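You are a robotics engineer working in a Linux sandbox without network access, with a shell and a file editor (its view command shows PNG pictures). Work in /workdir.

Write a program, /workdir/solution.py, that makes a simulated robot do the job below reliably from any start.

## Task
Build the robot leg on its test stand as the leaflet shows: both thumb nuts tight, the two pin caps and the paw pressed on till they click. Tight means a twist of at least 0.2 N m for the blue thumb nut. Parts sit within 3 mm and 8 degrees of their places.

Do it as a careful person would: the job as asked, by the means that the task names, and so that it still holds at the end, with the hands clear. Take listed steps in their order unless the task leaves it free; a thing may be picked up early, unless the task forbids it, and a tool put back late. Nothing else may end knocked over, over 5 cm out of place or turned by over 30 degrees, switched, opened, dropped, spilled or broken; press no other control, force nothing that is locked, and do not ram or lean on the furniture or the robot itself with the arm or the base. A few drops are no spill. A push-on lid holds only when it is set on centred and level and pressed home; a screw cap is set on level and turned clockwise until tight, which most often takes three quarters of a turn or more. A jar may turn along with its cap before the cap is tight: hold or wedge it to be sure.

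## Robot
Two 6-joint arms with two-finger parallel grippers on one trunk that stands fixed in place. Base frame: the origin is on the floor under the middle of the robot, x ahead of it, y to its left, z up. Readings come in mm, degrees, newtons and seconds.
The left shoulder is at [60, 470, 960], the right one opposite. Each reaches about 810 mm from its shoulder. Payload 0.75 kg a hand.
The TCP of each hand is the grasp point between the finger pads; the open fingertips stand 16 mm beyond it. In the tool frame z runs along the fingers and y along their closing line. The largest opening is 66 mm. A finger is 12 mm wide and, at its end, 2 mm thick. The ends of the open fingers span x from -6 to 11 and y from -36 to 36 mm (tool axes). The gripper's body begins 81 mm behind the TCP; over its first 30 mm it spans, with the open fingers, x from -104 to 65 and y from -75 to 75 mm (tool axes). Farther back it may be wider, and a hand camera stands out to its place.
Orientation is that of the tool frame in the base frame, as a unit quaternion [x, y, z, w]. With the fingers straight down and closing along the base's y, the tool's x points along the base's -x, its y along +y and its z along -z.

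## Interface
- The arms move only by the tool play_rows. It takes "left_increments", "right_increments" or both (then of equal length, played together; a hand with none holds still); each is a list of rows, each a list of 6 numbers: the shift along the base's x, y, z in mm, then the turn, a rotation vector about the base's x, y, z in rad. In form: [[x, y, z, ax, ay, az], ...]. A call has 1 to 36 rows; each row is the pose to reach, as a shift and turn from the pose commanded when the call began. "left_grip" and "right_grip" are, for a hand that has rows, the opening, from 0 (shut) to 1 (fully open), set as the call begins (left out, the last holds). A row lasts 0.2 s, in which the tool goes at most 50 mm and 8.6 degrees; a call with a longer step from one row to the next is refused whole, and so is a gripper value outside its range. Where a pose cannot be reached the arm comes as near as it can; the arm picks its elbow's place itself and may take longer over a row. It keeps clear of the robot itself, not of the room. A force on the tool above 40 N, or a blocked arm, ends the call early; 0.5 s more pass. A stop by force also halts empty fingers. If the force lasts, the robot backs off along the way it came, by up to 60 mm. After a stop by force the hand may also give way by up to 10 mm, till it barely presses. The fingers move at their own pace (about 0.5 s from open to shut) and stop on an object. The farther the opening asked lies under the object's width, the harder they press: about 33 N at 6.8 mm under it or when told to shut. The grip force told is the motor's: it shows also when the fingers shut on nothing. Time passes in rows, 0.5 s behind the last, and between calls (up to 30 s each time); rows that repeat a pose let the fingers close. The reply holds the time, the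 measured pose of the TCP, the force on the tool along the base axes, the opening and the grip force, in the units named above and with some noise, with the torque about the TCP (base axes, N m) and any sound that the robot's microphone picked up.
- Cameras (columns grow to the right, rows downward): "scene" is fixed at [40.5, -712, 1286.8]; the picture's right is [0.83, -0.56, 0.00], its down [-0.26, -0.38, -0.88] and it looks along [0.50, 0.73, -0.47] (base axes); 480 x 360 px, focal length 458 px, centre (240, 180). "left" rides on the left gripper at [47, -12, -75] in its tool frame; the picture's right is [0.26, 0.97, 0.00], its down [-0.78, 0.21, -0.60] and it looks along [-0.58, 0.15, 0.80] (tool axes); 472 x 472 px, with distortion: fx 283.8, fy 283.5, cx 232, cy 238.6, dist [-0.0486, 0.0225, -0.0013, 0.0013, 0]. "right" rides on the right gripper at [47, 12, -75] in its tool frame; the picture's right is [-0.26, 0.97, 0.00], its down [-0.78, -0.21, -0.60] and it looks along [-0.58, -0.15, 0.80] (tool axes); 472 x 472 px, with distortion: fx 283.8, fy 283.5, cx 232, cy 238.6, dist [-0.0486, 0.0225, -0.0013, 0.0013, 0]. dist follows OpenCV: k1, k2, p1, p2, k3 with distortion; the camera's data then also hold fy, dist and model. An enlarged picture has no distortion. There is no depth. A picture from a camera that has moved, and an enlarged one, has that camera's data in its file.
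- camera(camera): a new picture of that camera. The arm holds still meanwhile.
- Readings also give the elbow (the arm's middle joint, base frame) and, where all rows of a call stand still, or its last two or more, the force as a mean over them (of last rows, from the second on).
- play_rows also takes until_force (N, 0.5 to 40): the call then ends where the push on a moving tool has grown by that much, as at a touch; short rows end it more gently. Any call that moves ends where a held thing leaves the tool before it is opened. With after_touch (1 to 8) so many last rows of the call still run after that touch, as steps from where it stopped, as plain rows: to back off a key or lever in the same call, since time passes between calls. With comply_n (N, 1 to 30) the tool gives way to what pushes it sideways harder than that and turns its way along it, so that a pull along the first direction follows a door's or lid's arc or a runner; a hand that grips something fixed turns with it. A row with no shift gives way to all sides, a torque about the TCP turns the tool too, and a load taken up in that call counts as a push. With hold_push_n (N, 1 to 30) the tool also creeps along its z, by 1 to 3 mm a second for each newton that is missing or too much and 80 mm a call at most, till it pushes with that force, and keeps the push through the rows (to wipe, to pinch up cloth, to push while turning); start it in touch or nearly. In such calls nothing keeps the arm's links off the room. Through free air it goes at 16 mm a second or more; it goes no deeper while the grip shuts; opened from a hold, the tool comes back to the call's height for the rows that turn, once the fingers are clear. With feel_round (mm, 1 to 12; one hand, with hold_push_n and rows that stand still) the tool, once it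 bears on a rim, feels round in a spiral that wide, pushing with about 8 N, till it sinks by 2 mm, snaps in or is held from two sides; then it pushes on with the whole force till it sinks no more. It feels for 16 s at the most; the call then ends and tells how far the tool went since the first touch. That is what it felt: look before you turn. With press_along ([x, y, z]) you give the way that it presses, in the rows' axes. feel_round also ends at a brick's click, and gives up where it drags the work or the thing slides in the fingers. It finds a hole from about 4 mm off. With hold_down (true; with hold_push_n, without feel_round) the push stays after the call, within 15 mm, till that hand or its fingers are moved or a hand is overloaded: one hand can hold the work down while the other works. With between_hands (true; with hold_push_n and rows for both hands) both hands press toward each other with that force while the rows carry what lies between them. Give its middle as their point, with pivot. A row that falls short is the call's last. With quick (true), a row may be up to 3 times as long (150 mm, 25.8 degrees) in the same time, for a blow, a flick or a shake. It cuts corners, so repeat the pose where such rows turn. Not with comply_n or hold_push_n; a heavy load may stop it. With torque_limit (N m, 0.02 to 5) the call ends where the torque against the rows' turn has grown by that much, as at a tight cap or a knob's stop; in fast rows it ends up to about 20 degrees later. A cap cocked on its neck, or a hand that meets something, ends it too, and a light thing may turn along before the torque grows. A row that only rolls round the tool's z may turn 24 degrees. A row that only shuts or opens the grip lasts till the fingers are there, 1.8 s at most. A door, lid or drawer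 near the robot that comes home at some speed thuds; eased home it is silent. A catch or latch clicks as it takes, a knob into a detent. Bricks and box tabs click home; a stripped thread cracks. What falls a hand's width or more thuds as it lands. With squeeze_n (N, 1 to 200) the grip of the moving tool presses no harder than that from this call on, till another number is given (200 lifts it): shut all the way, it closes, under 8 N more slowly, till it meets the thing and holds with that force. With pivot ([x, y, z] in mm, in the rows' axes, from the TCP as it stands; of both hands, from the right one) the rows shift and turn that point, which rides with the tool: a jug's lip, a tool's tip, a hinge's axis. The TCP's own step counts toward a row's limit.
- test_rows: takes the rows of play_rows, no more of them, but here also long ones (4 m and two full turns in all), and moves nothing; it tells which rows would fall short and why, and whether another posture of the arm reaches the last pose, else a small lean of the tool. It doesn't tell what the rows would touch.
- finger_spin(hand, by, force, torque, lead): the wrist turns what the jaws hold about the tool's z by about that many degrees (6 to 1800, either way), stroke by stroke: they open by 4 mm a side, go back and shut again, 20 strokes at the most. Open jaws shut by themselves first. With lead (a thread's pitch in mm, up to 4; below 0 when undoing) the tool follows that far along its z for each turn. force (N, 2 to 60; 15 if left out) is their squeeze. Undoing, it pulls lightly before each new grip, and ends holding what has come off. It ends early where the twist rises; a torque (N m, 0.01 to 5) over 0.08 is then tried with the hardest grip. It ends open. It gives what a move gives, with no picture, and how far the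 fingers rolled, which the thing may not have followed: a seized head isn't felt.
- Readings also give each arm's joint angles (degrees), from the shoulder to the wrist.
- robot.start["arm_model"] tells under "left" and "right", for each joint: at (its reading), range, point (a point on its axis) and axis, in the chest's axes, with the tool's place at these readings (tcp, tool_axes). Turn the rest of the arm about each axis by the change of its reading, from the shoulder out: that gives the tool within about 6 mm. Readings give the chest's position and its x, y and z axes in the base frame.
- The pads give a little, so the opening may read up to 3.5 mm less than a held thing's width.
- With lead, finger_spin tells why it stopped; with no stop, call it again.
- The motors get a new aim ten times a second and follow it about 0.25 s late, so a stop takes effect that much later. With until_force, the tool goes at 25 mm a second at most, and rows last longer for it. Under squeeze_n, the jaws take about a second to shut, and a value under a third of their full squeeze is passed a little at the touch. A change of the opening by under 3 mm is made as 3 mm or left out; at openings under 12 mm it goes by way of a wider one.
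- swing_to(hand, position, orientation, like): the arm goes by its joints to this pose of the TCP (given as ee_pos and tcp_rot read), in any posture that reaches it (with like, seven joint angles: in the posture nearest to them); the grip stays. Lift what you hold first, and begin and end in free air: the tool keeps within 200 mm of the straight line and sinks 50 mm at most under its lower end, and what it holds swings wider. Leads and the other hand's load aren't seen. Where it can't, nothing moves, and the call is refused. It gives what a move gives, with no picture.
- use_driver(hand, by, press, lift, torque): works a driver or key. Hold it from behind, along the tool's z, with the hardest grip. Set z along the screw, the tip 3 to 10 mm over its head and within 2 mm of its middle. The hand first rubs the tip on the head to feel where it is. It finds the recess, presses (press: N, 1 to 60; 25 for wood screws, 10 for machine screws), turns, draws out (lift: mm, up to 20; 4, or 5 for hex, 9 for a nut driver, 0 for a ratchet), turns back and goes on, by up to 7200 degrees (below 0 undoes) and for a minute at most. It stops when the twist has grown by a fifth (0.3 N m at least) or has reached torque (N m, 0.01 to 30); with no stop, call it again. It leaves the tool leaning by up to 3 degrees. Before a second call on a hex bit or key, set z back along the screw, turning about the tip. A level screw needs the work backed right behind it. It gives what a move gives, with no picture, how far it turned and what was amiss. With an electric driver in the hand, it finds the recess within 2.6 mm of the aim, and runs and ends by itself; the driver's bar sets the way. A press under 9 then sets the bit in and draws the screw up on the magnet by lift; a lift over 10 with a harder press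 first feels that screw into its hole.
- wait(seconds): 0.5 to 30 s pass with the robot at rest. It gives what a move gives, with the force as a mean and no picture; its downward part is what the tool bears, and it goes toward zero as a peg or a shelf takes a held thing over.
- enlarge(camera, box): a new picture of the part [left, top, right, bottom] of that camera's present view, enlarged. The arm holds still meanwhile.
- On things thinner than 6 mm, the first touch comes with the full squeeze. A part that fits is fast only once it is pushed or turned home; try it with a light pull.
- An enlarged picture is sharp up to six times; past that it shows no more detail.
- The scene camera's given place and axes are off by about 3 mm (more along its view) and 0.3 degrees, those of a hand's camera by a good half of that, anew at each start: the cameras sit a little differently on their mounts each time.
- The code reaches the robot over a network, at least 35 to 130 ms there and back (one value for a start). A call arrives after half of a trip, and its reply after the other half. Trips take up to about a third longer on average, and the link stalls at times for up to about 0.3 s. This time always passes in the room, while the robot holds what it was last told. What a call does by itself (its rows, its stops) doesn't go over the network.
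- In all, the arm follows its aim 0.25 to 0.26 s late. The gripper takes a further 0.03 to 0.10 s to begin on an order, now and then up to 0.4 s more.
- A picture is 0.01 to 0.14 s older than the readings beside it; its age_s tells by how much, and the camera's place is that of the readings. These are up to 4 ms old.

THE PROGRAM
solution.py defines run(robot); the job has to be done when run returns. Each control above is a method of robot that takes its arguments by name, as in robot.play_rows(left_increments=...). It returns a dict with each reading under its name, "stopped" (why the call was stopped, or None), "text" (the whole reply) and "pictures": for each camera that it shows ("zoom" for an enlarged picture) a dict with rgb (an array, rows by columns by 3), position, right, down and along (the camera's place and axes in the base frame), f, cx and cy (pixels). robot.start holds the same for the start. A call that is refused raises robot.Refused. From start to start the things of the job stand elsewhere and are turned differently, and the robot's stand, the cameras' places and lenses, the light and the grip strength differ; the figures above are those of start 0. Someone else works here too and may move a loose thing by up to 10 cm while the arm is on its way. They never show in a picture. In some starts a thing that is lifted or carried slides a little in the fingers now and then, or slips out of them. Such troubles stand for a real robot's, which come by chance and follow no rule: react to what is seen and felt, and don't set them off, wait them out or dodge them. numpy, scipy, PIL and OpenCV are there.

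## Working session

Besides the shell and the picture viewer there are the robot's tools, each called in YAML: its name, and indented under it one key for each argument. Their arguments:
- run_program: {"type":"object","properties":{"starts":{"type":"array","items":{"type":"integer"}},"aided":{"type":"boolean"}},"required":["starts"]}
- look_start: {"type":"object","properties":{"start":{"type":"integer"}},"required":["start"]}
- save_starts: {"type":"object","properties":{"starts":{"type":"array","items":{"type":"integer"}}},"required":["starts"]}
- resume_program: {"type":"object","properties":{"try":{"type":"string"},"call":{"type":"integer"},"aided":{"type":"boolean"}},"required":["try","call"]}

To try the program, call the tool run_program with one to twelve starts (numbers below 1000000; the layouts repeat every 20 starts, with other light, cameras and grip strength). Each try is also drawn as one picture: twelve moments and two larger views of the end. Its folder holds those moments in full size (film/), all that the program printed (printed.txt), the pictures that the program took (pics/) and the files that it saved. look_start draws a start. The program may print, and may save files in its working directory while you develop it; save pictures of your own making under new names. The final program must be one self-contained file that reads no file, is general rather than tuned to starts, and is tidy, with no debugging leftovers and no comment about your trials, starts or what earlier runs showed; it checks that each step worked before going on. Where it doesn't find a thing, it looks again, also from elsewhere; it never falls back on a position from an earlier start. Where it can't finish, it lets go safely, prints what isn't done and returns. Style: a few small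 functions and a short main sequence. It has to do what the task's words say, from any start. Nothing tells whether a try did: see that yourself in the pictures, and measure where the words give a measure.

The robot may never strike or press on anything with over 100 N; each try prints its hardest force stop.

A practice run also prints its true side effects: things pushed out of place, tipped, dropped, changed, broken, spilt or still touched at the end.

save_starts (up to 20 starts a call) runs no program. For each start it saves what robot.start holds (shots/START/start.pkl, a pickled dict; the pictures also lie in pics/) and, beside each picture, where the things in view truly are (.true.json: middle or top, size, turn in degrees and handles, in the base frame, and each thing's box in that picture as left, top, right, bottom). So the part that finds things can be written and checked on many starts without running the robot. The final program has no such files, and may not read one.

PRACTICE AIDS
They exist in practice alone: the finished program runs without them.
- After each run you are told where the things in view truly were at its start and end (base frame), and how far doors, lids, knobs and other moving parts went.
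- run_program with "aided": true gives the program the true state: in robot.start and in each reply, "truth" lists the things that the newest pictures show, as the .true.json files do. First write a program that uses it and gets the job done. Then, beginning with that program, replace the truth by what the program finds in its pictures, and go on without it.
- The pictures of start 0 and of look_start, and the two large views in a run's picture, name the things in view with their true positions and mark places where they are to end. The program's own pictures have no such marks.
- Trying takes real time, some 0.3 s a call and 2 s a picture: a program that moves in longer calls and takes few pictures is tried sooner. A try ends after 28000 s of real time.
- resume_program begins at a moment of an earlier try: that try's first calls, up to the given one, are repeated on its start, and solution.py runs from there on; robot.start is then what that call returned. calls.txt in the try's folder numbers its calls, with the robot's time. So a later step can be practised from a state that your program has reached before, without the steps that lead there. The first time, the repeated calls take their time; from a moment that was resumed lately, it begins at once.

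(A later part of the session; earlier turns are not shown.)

View /workdir/v/a.png

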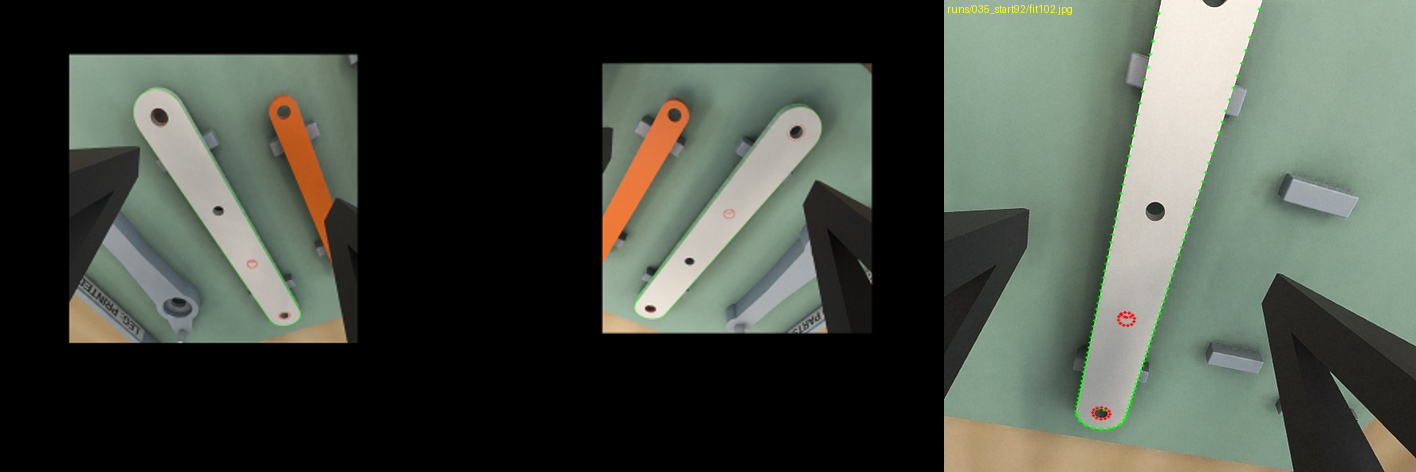

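```bash
cd /workdir; wc -l src/*.py; cat src/g_plan.py src/h_cell.py
```

```text
  171 src/a_geo.py
  184 src/b_arm.py
  179 src/c_fit.py
   82 src/d_parts.py
  180 src/e_colour.py
   56 src/f_calib.py
  147 src/g_plan.py
  382 src/h_cell.py
  267 src/i_build.py
   14 src/j_main.py
 1662 total


# ---------------------------------------------------------------- choosing grips


def turns(axis, step, point=(0, 0, 0)):
    return np.array([about(point, axis * a * DEG) for a in range(0, 360, step)])


class Kind:
    """A kind of part: the ways to grip it, and the poses in which it looks and fits the same (twins).

    A pinch is its middle, the closing line's yaw, the part's width there, and the length and height of the faces.
    """

    def __init__(self, shape, pinches, twins=np.eye(4)[None]):
        self.shape, self.twins, self.round = shape, twins, len(twins) > 8
        if self.round:
            ups = [rot(X * tilt * DEG) @ Z for tilt in (0, 180, 90, 20, 40, 65, 120, 150)]
        elif shape.radius < 50:
            ups = [Z, -Z, *[up for a in np.arange(1, 7) * np.pi / 7 for up in ring(np.sin(a), np.cos(a), n=int(7 * np.sin(a)) * 2)]]
        else:
            ups = [Z, -Z, Y, -Y]
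        self.attitudes = [T[:3, :3] @ swing(up, Z) for up in ups
                          for T in turns(Z, 360 if self.round and abs(up[2]) > .99 else 20 if shape.radius < 50 else 8)]
        grips = []
        for (rank, (middle, yaw, width, length, height)), turn in itertools.product(enumerate(pinches), turns(Y, 10)):
            R = rot(Z * (yaw - 90) * DEG) @ turn[:3, :3]
            face = np.array([(x, 0, z) for x in np.arange(-length / 2, length / 2 + .1, 2)
                             for z in np.arange(.5 - height / 2, height / 2)]) @ turn[:3, :3]
            for x, z in itertools.product((-2, 3, 8), (17, 15, 13.5, 12, 10, 8, 5, 1)):
                u, _, w = (face + (x, 0, z)).T
                depth = np.min([16.5 - w, w + 6, u + 2.2 - .3 * (w - 17), 7.9 - .2 * (w - 17) - u], 0)
                held = np.clip(depth / 2 + .5, 0, 1).sum() / min(length / 2 + 1, 4)
                if held > 3:
                    cost = .03 * max(9 - held, 0) ** 2 + .01 * abs(x - 3) + .01 * abs(z - 9) + .1 * rank + 3 * (width < 10)
                    grips.append((pose(middle - R @ (x, 0, z), R), width, cost))
        grips = [grip for grip in grips if self.clears_hand(*grip[:2])]
        self.grips, self.widths, self.costs = map(np.array, zip(*grips))
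        if not self.round:
            self.grips = np.vstack([self.grips, self.grips @ flat(6, 0, 0, 180)])
            self.widths, self.costs = np.tile(self.widths, 2), np.tile(self.costs, 2)

    def angle(self, A, B):
        """By how many degrees two poses of the part differ."""
        cosine = ((A[:3, :3] @ self.twins[:, :3, :3] * B[:3, :3]).sum((1, 2)).max() - 1) / 2
        return np.arccos(np.clip(cosine, -1, 1)) / DEG

    def clears_hand(self, grip, width):
        points = apply(inv(grip), self.shape.probes[::3])
        return self.round or PALM.distance(points).min() > 4 and not any(
            FINGER.inside(apply(inv(T), points)).any() for T in fingers(width + 2))


def either_side(shape, twins=np.eye(4)[None]):
    return np.vstack([twins, twins @ about(shape.middle, X * np.pi)])


ROUND = turns(Z, 15)
KINDS = dict(
    frame=Kind(FRAME, [((x, 0, 4), 90, w, 16, 8) for x, w in ((60, 35), (85, 34.2), (125, 31.2))]),
    servo=Kind(SERVO, [((0, 0, 25), 90, 19.8, 30, 17), ((0, 0, 12), 0, 39.5, 18, 22),
                       *[((10, 0, 39.7), yaw, 8, 4.6, 8) for yaw in (25, 85, 145)]]),
    crank=Kind(CRANK, [((0, 0, 4), 25, 19, 0, 8)]),
    bearing=Kind(BEARING, [((0, 0, 3.5), 90, 22, 0, 7)], either_side(BEARING, ROUND)),
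    shin=Kind(SHIN, [((0, 0, 7.5), yaw, 32, 0, 15) for yaw in (45, 25, 65)] + [((46, -38.6, 8), 50, 16.6, 10, 14)]),
    rod=Kind(ROD, [((x, 0, 3), 90, 14, 16, 6) for x in (57.5, 37.5, 77.5)], either_side(ROD, turns(Z, 180, ROD.middle))),
    cap=Kind(CAP, [((0, 0, 5), 90, 16, 0, 9)], ROUND),
    spacer=Kind(SPACER, [((0, 0, z), 90, 15.1, 0, 12) for z in (14, 6)], either_side(SPACER, ROUND)),
    cover=Kind(COVER, [((x, 0, 3), 90, 25, 16, 6) for x in (60, 83, 120)], either_side(COVER)),
    nut=Kind(NUT, [((0, 0, 10), 90, 25.8, 0, 9)], ROUND),
    paw=Kind(PAW, [((0, 0, 7), 90, 32, 0, 13)], ROUND))

SLACK = 7           # by how much the fingers open beyond a part's width
SKIN = np.array([(x + (z - 17) * dx, y + (17 - z) * dy, z) for z in (17, 14.5, 12, 8, 4, -1, -7, -14, -22, -32, -45)
                 for x, dx in ((-2.5, .32), (3, .06), (8.2, -.2)) for y, dy in ((0, .05), (1.8, .43))])
HAND = np.vstack([SKIN, SKIN + Y * 33, SKIN * [1, -1, 1] - Y * 33, PALM.probes])


class Ground:
    """How high things stand on the table, cell by cell, also grown sideways by some margins."""
    CORNER, SIZE = np.array([100, -620]), (850, 1350)

    def __init__(self, things):
        heights = np.full(self.SIZE, TABLE, "f4")
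        for thing in things:
            for solid, planes in zip(thing.shape.solids, thing.shape.planes):
                outline = (apply(thing.T, solid)[:, :2] - self.CORNER).round().astype("i4")
                low, high = outline.min(0).clip(0, self.SIZE), (outline.max(0) + 1).clip(0, self.SIZE)
                if (high > low).all():
                    covered = cv2.fillConvexPoly(np.zeros(high - low, "u1"), cv2.convexHull((outline - low)[:, ::-1].astype("i4")), 1)
                    cells = np.argwhere(covered) + low
                    roofs = planes @ inv(thing.T)
                    roofs = roofs[roofs[:, 2] > .2]
                    top = (-((cells + self.CORNER) @ roofs[:, :2].T + roofs[:, 3]) / roofs[:, 2]).min(1, initial=apply(thing.T, solid)[:, 2].max())
                    np.maximum.at(heights, tuple(cells.T), top)
        self.grown = {r: cv2.dilate(heights, cv2.getStructuringElement(cv2.MORPH_ELLIPSE if r < 9 else cv2.MORPH_RECT, (2 * r + 1,) * 2))
                      for r in (1, 3, 6, 10, 25)}
        self.grown[-3] = cv2.erode(heights, np.ones((7, 7)))

    def depths(self, T, points, margins):
        """How far each pose would have to rise for these points of it to clear everything, for each margin."""
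        points = T[..., :3, :3].astype("f4") @ points.swapaxes(-1, -2).astype("f4") + T[..., :3, 3:].astype("f4")
        i, j = [(points[..., k, :] - (self.CORNER[k] - .5).astype("f4")).astype("i4").clip(0, self.SIZE[k] - 1) for k in (0, 1)]
        cells = i * self.SIZE[1] + j
        return [(self.grown[r].take(cells) - points[..., 2, :]).max(-1) for r in margins]

    def crowding(self, T, widths, slack, drop=0):
        """What it costs that the hand comes near things at these poses, and by how much it has to stay higher."""
        open_finger = SKIN + Y * (widths[:, None, None] + slack) / 2
        tips = SKIN[:18] + Y * widths[:, None, None] / 2
        points = np.concatenate([open_finger, tips], 1)
        tight, near, wide = self.depths(T, np.concatenate([points, points * [1, -1, 1]], 1), (1, 3, 6))
        palm, = self.depths(T, PALM.probes, [10])
        rise = np.maximum(np.maximum(tight + 1, palm + 3), 0)
        cost = .25 * rise + .2 * (near + 1 - rise).clip(0, 4) + .05 * (wide + 1 - rise).clip(0, 4) + .04 * (palm + 15 - rise).clip(0)
        return np.where(rise > drop, np.inf, cost), rise


def strain(arm, T):
    """What it costs the arm to work at these poses and above them; infinite where it can't."""
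    cost = 0
    for rise in 0, 55:
        q = arm.joints(pose(Z * rise) @ T)
        spare = np.minimum(q - LOWEST_JOINTS, HIGHEST_JOINTS - q)
        cost = cost + np.where(spare.min(-1) > 0, ((1 - spare / [10, 10, 30, 25, 15, 12]).clip(0) ** 2).sum(-1), np.inf)
    wrist = T[..., :3, 3] - 200 * T[..., :3, 2]
    from_trunk = np.hypot(wrist[..., 0] - 170, (abs(wrist[..., 1]) - 200).clip(0))
    cost = cost + np.where((from_trunk > 75) & (wrist[..., 0] > 100), (1 - (from_trunk - 75) / 30).clip(0) ** 2, np.inf)
    sight = -(T[..., 2, :3] @ unit(Z * 13 - arm.seat[:3, 3]))
    return cost + 1.5 * (1 + T[..., 2, 2]) + 3 * (.85 - sight).clip(0) ** 2 + .15 * (q[..., 3] / 90) ** 2


def options(arms, ground, kind, T, grips, widths, drop=0):
    """For each arm and grip, the least cost of holding the part so at T, with the tool's pose and its rise."""
    tools = T @ kind.twins[:, None] @ grips
    costs, rises = np.full((len(arms), *tools.shape[:2]), np.inf), np.zeros(tools.shape[:2])
    slant = abs(tools[..., 2, 1]) - abs(tools[..., 2, 1]).min()
    chosen = (tools[..., 2, 2] < -.4) & (slant < .45)
    if chosen.any():
        costs[:, chosen] = [strain(arm, tools[chosen]) for arm in arms]
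        chosen = np.isfinite(costs).any(0)
    if chosen.any():
        crowding, rises[chosen] = ground.crowding(tools[chosen], np.broadcast_to(widths, chosen.shape)[chosen], SLACK, drop)
        costs[:, chosen] += crowding + 10 * slant[chosen] ** 2
    best = costs.argmin(1), np.arange(len(grips))
    return costs.min(1), tools[best], rises[best]


# ---------------------------------------------------------------- the work place

# point looked at, distance, roll and lean of the hand
SURVEY = dict(
    left=[((440, 410), 330, 0, (0, 0)), ((430, 380), 300, 110, (0, -15)), ((470, 400), 300, -100, (20, 10)),
          ((400, 130), 360, -20, (-5, 0)), ((470, 80), 330, 130, (20, 10)), ((440, 60), 340, -110, (15, -20)),
          ((540, 60), 360, 30, (15, 15)), ((330, 40), 330, 70, (5, -15))],
    right=[((340, -240), 330, -40, (0, 0)), ((450, -280), 300, 100, (5, -15)), ((600, -230), 330, -20, (5, 0)),
           ((440, -170), 300, -130, (20, 15)), ((340, -60), 330, 40, (0, -10)), ((460, 40), 360, 130, (25, 10)),
           ((580, -70), 340, -70, (15, 0)), ((410, -170), 310, -10, (-8, 0))])
LOOK_ALIKES = ("servo", "paw"), ("bearing", "cap", "spacer"), ("shin", "cover", "frame")
CLEAR = .4          # the score from which a part counts as recognised
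DOWN = np.diag([-1., 1, -1])


class Part(Thing):
    """A part of the leg: its last pose, how clearly it was seen, its place on the stand and the grip on it."""

    def __init__(self, name):
        super().__init__(name, KINDS[name].shape)
        self.kind, self.clarity = KINDS[name], 0
        self.last = self.place = self.grip = self.width = None


def padded(points, margin):
    return points + unit(points - points.mean(0)) * margin


def bulk(arm):
    """Points on the hand and on what it holds, in the tool's frame."""
    return np.vstack([HAND, apply(inv(arm.load.grip), arm.load.shape.probes)]) if arm.load else HAND


def viewing(arm, point, distance, roll, lean, ray=(-.27, 0, 1)):
    """The tool's pose from which its camera sees the point along this ray of the tool."""
    reach = point - arm.shoulder[:3, 3]
    R = rot(Z * np.arctan2(reach[1], reach[0])) @ rot(np.r_[lean[1], -lean[0], 0] * DEG) @ rot(Z * roll * DEG) @ DOWN
    return pose(point - R @ (unit(np.array(ray)) * distance + arm.mount[:3, 3]), R)


class Cell:
    """Both arms and all that is known about the things on the table."""

    def __init__(self, robot, names):
        self.arms, self.parked = [Arm(robot, "left"), Arm(robot, "right")], set()
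        self.parts = [Part(name) for name in sorted(names, key=lambda name: -KINDS[name].shape.radius)]
        self.stand, self.boards = Thing("stand", STAND), [Thing("board", BOARD), Thing("board", BOARD)]
        self.things, self.built, self.sides = [], {}, itertools.cycle((0, 20, -20))

    def known(self, without=None):
        return [thing for thing in self.things if thing is not without and thing.T is not None]

    def ground(self, without=None):
        return Ground(self.known(without))

    def screens(self, without=None):
        return [(thing.shape, thing.T, -.1) for thing in self.known(without)]

    def clicks(self):
        return sum(arm.clicks for arm in self.arms)

    def park(self, arm):
        if arm not in self.parked:
            self.travel(arm, pose((280, 440 * arm.sign, 1120), DOWN), park=True)
            self.parked.add(arm)

    def travel(self, arm, T, grip=None, park=False):
        """Takes the hand, and a part in it, to T over everything on the table."""
        if not park:
            self.park(self.arms[arm is self.arms[0]])
            self.parked.discard(arm)
        arm.anchor()
        ground, hand = self.ground(), bulk(arm)

        def rise(tool):
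            return max(ground.depths(tool, hand, [25])[0] + 15, TABLE + 60 - apply(tool, hand)[:, 2].min(), 0)

        def joints(tool):
            return arm.joints(tool).clip(LOWEST_JOINTS, HIGHEST_JOINTS)

        start, end = joints(raised(arm.tool(), rise(arm.tool()))), joints(raised(T, rise(T)))
        path = np.linspace(start, end, int((abs(end - start) * [1, 1, 1, .5, .5, .5]).max() / 3) + 2)
        for q in [*path, *path]:
            q[1] += rise(arm.tool(q)) / forward(q)[1][2, 1]
        arm.play([q + arm.sag(q) + arm.trim for q in [*path, path[-1]]], grip)
        if not park:
            arm.move(T, pace=20)

    def overlook(self):
        """Pictures of the whole table from both hands, each time from somewhat other sides."""
        views, turn = [], next(self.sides)
        for arm in self.arms:
            for point, distance, roll, lean in SURVEY[arm.side]:
                self.travel(arm, viewing(arm, np.array([*point, TABLE + 10.]), distance, roll + turn, lean), grip=66)
                views.append(arm.look())
            arm.green = board_green(views[-len(SURVEY[arm.side]):])
        return views

    def landmarks(self):
        """Finds the boards and the stand between them, and from them the arms' errors; gives the views."""
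        for _ in range(3):
            views = self.overlook()
            overview = Overview(views)
            for board, y in zip(self.boards, (390, -190)):
                board.T = overview.find(BOARD, 480, y, 140, range(-120, -59, 5))[1]
            self.stand.T = overview.find(STAND, *(self.boards[0].T + self.boards[1].T)[:2, 3] / 2, 130, range(0, 360, 6))[1]
            things = [self.stand, *self.boards]
            for search in 45, 15, 0:
                agreed = calibrate(self.arms, views, things, sight(views, things, search))
            log('agreed', agreed)  # DEV
            if agreed.min() >= 3:
                return views
        raise Trouble("the stand and the boards are not clearly seen")

    def survey(self):
        """Finds all that is on the table."""
        views = self.landmarks()
        for arm in self.arms:
            arm.blind = 1.5
        for view in views:
            view.place()
        for part in self.parts:
            part.T = None if part.place is None else self.stand.T @ part.place
        foot = Overview(views).find(LEAFLET_FOOT, 720, 110, 130, range(-15, 16, 5))[1]
        beside = [Thing("furniture", shape, flat(*board.T[:2, 3], TABLE)) for shape, board in zip((CHEST, BENCH), self.boards)]
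        beside += [Thing("leaflet", LEAFLET, foot), Thing("cradles", CRADLES, self.boards[0].T)]
        self.things = [self.stand, *self.boards, *beside, *self.parts]
< truncated lines 289-293 >
...ices = points.mean(0), self.ground(), []
        distance = max(165, 2 * norm(points - centre, axis=1).max())
        for arm in self.arms:
            tools = np.array([viewing(arm, centre, distance * k, roll, (lean, 0), arm.mount[:3, 2])
                              for k in (1, 1.3, 1.7) for roll in range(0, 360, 20) for lean in range(-15, 50, 15)])
            eyes = (tools @ arm.mount)[:, :3, 3]
            sights = unit(eyes - centre)
            costs = strain(arm, tools) + 20 * (sights[:, 2] - .78) ** 2 + norm(eyes - centre, axis=1) / 150
            costs += .3 * (arm in self.parked) + 1e3 * (ground.depths(tools, HAND, [10])[0] > -12)
            if other:
                costs += 10 * (sights @ unit(other.T[:3, 3] - centre) - .6).clip(0)
            choices += [(cost, arm, tool) for cost, tool in zip(costs, tools) if cost < 1e3]

        def cost(choice):
            return choice[0] - 4 * View.foreseen(*choice[1:]).shows(points, self.screens(without)).mean()

        if not choices:
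            raise Trouble("no hand can look there")
        _, arm, tool = min(sorted(choices, key=first)[:60], key=cost)
        self.travel(arm, tool, grip=66)
        return arm.look(padded(points, 12))

    def observe_twice(self, points, without=None):
        one = self.observe(points, None, without)
        return one, self.observe(points, one, without)

    def track_stand(self, views):
        """Follows the stand, which stands loose, and what is built on it; tells whether it was seen."""
        fit = Fit(STAND, self.stand.T, views, spread((2, 2, .01), (.01, .01, .5)), 3, self.screens(self.stand), .3)
        log('  stand', round(fit.score, 2), fit.count, g6(fit.T, self.stand.T)[[0, 1, 5]])  # DEV
        if fit.score > .2:
            self.stand.T = fit.T
            for part in self.parts:
                if part.place is not None and part.T is not None:
                    part.T = fit.T @ part.place
        return fit.score > .2

    def take_stock(self, views):
        """Has a close look at whatever these views show that may be a missing part: first by colours, then at anything."""
        ruled_out, sightings = [], []
        for part in [*self.parts] * 3 + [None] * 4:
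            missing = [other for other in self.parts if other.T is None]
            if part in missing:
                alike = next((names for names in LOOK_ALIKES if part.name in names), ())
                shape, missing = part.shape, [part, *[other for other in missing if other.name in alike]]
            elif part is None and missing:
                shape = BLOB
            else:
                continue
            yaws = range(0, 360, 8) if part and not part.kind.round else [0]
            area, T = Overview(views, self.known() + ruled_out, 2).find(shape, 490, 80, 600, yaws, (9, 20, 30))
            log('area', part and part.name, round(area), apply(T, shape.middle)[:2])  # DEV
            if area > 5:
                sightings.append(self.identify(missing, shape, T))
                if not self.accept(*sightings[-1], CLEAR):
                    ruled_out.append(Thing("nothing", SPOT, flat(*apply(T, shape.middle)[:2], TABLE)))
        for sighting in sorted(sightings, key=first, reverse=True):
            self.accept(*sighting, .7 * CLEAR)

    def identify(self, parts, shape, T):
        """Looks from two sides at a shape glimpsed at T; gives a score, the pose and which of these parts it is."""
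        point = apply(T, shape.middle)
        rise = self.ground().depths(pose(point), np.zeros((1, 3)), [3])[0] + 8
        point = point + Z * rise
        points = ring(28, point[2], *point[:2], 12) if shape.radius < 50 else apply(raised(T, rise), shape.probes[::5])
        try:
            views = self.observe_twice(points)
        except Trouble:
            return 0, T, parts[0]
        found = max([(*recognise(part.kind, views, point, self.known(), self.ground(), [T] * (part.shape is shape)), part)
                     for part in {part.name: part for part in parts[::-1]}.values()], key=first)
        score, T, part = found; log(shown(part.shape, T, views), 'identify', part.name, round(score, 2), apply(T, part.shape.middle), round(np.arccos(np.clip(T[2, 2], -1, 1)) / DEG))  # DEV
        return found

    def accept(self, score, T, part, least):
        """Notes that a missing part lies at T, if it was seen well enough there and nothing else lies there."""
        middle = apply(T, [part.shape.middle])
        if score < least or part.T is not None or any(other.shape.inside(apply(inv(other.T), middle), -1)[0] for other in self.known()):
            return False
        part.T, part.last, part.clarity = T, T, score
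        return True

    def find(self, name):
        """A loose part of this name. Parts that went missing are looked for where they were, then everywhere."""
        lost = [part for part in self.parts if part.T is None and part.last is not None]
        for part in lost:
            if part.T is None and not self.accept(*self.identify([part], part.shape, part.last), CLEAR):
                part.last = None
        for again in range(3):
            loose = [part for part in self.parts if part.name == name and part.place is None and part.T is not None]
            if loose and (again or all(part.T is not None for part in lost)):
                return max(loose, key=lambda part: abs(part.T[2, 2]) + part.clarity / 10)
            if again < 2:
                self.take_stock(self.overlook())
        raise Trouble(f"no {name} is to be seen")

    def resting_places(self, part, ground):
        """Poses in which the part could be put down for a new grip, where both arms reach it."""
        near_edge = min(apply(board.T, board.shape.corners)[:, 0].min() for board in self.boards)
        cells = np.mgrid[near_edge:620:5, -200:240:5].reshape(2, -1).T.astype(int)
        heights = ground.grown[1]
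        steps = cv2.morphologyEx(heights, cv2.MORPH_GRADIENT, np.ones((3, 3))) > .5
        room = cv2.distanceTransform((~steps).astype("u1"), cv2.DIST_L2, 3)[tuple((cells - ground.CORNER).T)]
        level = heights[tuple((cells - ground.CORNER).T)]
        far = np.max([norm(cells - arm.shoulder[:2, 3], axis=1) for arm in self.arms], 0)
        on_stand = STAND.inside(apply(inv(self.stand.T), np.c_[cells, level - 1]))
        best = np.argmax(np.minimum(room - part.shape.radius, 40) - (far - 560).clip(0) / 4 - 40 * on_stand - 1e3 * (level > TABLE + 12))
        for up in [Z] if part.last[2, 2] > .7 or part.name == "bearing" else [Z, Y]:
            for yaw in [0] if part.kind.round and up is Z else range(0, 360, 30):
                T = flat(*cells[best], level[best], yaw) @ pose(R=swing(up, Z)) @ pose(-part.shape.middle)
                yield raised(T, level[best] - apply(T, part.shape.corners)[:, 2].min())

    def route(self, part, goal, drop):
        """The arm and grip with which to take the part, and the pose to take it to: the goal or a resting place."""
        kind, ground = part.kind, self.ground(part)

        def costs(T, drop=0):
            return options(self.arms, ground, kind, T, kind.grips, kind.widths, drop)

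        sunk = max(ground.depths(part.T, part.shape.corners, [-3])[0], 0)
        (take, tools, rises), leave = costs(raised(part.T, sunk), 1.5), costs(goal, drop)[0] + kind.costs
        take += rises
        routes = [(take + leave, goal)]
        if routes[0][0].min() > leave.min() + 1.5:
            rests = list(self.resting_places(part, ground))
            holds = [costs(T)[0] for T in rests]
            onward = [(hold + leave).min() + 1.2 for hold in holds]
            onward = [min(own, *[(hold + other + kind.costs).min() + then + 1.2 for other, then in zip(holds, onward)])
                      for hold, own in zip(holds, onward)]
            routes += [(take + hold + kind.costs + then, T) for hold, then, T in zip(holds, onward, rests)]
        cost, T = min(routes, key=lambda route: route[0].min())
        log('route', part.name, np.round([r[0].min() for r in routes], 1), leave.min(1))  # DEV
        if not np.isfinite(cost.min()):
            raise Trouble(f"no way to grip the {part.name}")
        a, g = np.unravel_index(cost.argmin(), cost.shape)
        return self.arms[a], raised(tools[a, g], rises[a, g] - sunk), kind.widths[g], T

    def measure(self, arm, thing, shift, turn, reach, around=None):
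        """Looks at a thing that lies still, or at the piece of it around some points, and fits it anew."""
        view = arm.look(padded(apply(thing.T, thing.shape.corners) if around is None else around, reach))
        if arm.load:
            view.screens.append((arm.load.shape, view.tool @ inv(arm.load.grip), 1))
        fit = locate(view, thing.shape, thing.T, spread(shift, turn), reach, self.screens(thing))
        log(shown(thing.shape, fit.T, [view], self.screens(thing), thing.T), 'measure', thing.name, round(fit.score, 2), fit.count, g6(fit.T, thing.T))  # DEV
        return fit

    def measure_in_hand(self, arm):
        """Sees how the part sits in the fingers, where it can slide, tip and turn a little."""
        part, fits = arm.load, []
        view = arm.look(padded(apply(arm.tool() @ inv(part.grip), part.shape.corners), 8))
        up = part.grip[2, :3]
        for turn in 0 * Y, 3 * Y, -3 * Y, 3 * up, -3 * up, 7 * Y, -7 * Y, 6 * up, -6 * up, 13 * Y, -13 * Y, 22 * Y, -22 * Y:
            fits.append(locate(view, part.shape, view.tool @ about(Z * 12, turn * DEG) @ inv(part.grip),
                               spread((2, 1, 2), (.7, 1.5, 1.5)), 6, frame=view.tool @ pose(Z * 12)))
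            if fits[0].score > .75 * part.clarity:
                break
        fit = max(fits, key=lambda fit: fit.score + .03 * (fit is fits[0]))
        log(shown(part.shape, fit.T, [view], (), view.tool @ inv(part.grip)), 'in hand', part.name, round(fit.score, 2), f'/{part.clarity:.2f}', fit.count, g6(inv(view.tool) @ fit.T, inv(part.grip)), arm.opening)  # DEV
        if fit.score < .35 * part.clarity:
            raise Trouble(f"the {part.name} is not clearly seen in the fingers")
        part.grip = inv(fit.T) @ view.tool

    def vantage(self, arm, hover, targets):
        """A pose at or beside the hover pose from which the camera sees most of some things near some points."""
        def sees(tool):
            if not np.isfinite(strain(arm, raised(tool, -25))) or ground.depths(tool, bulk(arm), [6])[0] > -6:
                return 0
            view, seen = View.foreseen(arm, tool), []
            load = [(arm.load.shape, tool @ inv(arm.load.grip), 2)] if arm.load else []
            for thing, point in targets:
                points = apply(thing.T, thing.shape.probes)
                points = np.vstack([points[norm(points - point, axis=1) < 30][::2], ring(6, point[2], *point[:2], 12)])
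                shown = view.shows(points, load, 30)
                seen.append(shown.mean() + shown[-12:].mean())
            return np.sqrt(seen).mean() - norm(tool[:2, 3] - hover[:2, 3]) / 500

        ground = self.ground()
        return max((pose(shift) @ hover for shift in [Z * 0, *ring(20, 0, n=8), *ring(35, 5, n=12), *ring(50, 10, n=12)]), key=sees)

    def pick(self, arm, part, tool, width):
        """Looks at the part once more, grips it, lifts it and sees how it sits."""
        self.travel(arm, self.vantage(arm, raised(tool, 45), [(part, apply(tool, Z * 10))]), grip=66)
        fit = self.measure(arm, part, (3, 3, 2), (.7, .7, 3), 12)
        shift = norm(apply(fit.T, part.shape.middle) - apply(part.T, part.shape.middle))
        tool, part.last, part.T = fit.T @ inv(part.T) @ tool, fit.T, None
        if fit.score < .45 * part.clarity or shift > 5:
            raise Trouble(f"the {part.name} is no longer where it was")
        up = unit(Z - tool[:3, 1] * tool[2, 1])
        arm.move(raised(tool, 40), grip=width + SLACK + 2)
        for height, pace in (22, 10), (8, 5), (1, 4):
            arm.move(pose(up * height) @ tool, pace)
        arm.settle(tool, within=1, tries=2)
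        log('  at grip', arm.side, g6(arm.tool(), tool), 'tilt', round(np.arccos(-tool[2, 2]) / DEG), (inv(tool) @ part.last @ [*part.shape.middle, 1])[:3])  # DEV
        arm.grip(0)
        log('  shut', arm.opening, width, arm.reply[arm.side + '_grip_force'], gap(arm.tool(), tool)[:3])  # DEV
        if not -4 < arm.opening - width < 2:
            raise Trouble(f"the fingers missed the {part.name}")
        arm.load, part.grip, part.width = part, inv(part.last) @ arm.tool(), width
        part.grip = part.grip @ pose(Y * (inv(part.grip) @ inv(part.last) @ tool)[1, 3])
        arm.move(raised(arm.tool(), 50))
        self.measure_in_hand(arm)

    def hold_at(self, arm, goal, drop):
        """What it costs to set the held part at the goal, the tool's pose for it, and how far above that it must stay."""
        part = arm.load
        found = options([arm], self.ground(), part.kind, goal, part.grip[None], np.array([part.width]), drop)
        return [value[0, 0] for value in found]

    def let_go(self, arm):
        arm.grip(arm.opening + SLACK + 1)
        arm.load = None
        arm.move(raised(arm.tool(), 45))

    def put_down(self, arm, places):
        """Puts the held part down at the best of these poses, or as it hangs if none of them can be reached."""
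        part = arm.load
        cost, tool, _ = min([self.hold_at(arm, T, 5) for T in places], key=first)
        if not np.isfinite(cost):
            held = arm.tool() @ inv(part.grip)
            shift = apply(places[0], part.shape.middle) - apply(held, part.shape.middle)
            tool = pose(shift) @ arm.tool()
            tool = raised(tool, self.ground().depths(tool, bulk(arm), [3])[0])
        self.travel(arm, raised(tool, 20))
        arm.move(raised(tool, 6), pace=5)
        arm.settle(raised(tool, 3), within=1.5, tries=2)
        arm.move(raised(tool, -1), pace=2, learn=False)
        log('  down', gap(arm.tool(), tool) / [1, 1, 1, DEG, DEG, DEG])  # DEV
        part.last, part.place = arm.tool() @ inv(part.grip), None
        self.let_go(arm)

    def fetch(self, name, place):
        """Gets a part into a hand, gripped so that it can go to its place; gives the arm."""
        for _ in range(4):
            part, goal = self.find(name), self.stand.T @ place
            arm, tool, width, T = self.route(part, goal, 6)
            self.pick(arm, part, tool, width)
            if T is goal:
                return arm
            self.put_down(arm, [T])
        raise Trouble(f"the {name} does not come to lie right")

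    def free_hands(self):
        """After a step that went wrong: puts down what is held, opens the fingers and lifts them."""
        for arm in self.arms:
            if arm.load and arm.opening > arm.load.width - 5:
                self.put_down(arm, list(self.resting_places(arm.load, self.ground())))
            elif arm not in self.parked:
                self.let_go(arm)
                self.park(arm)
```

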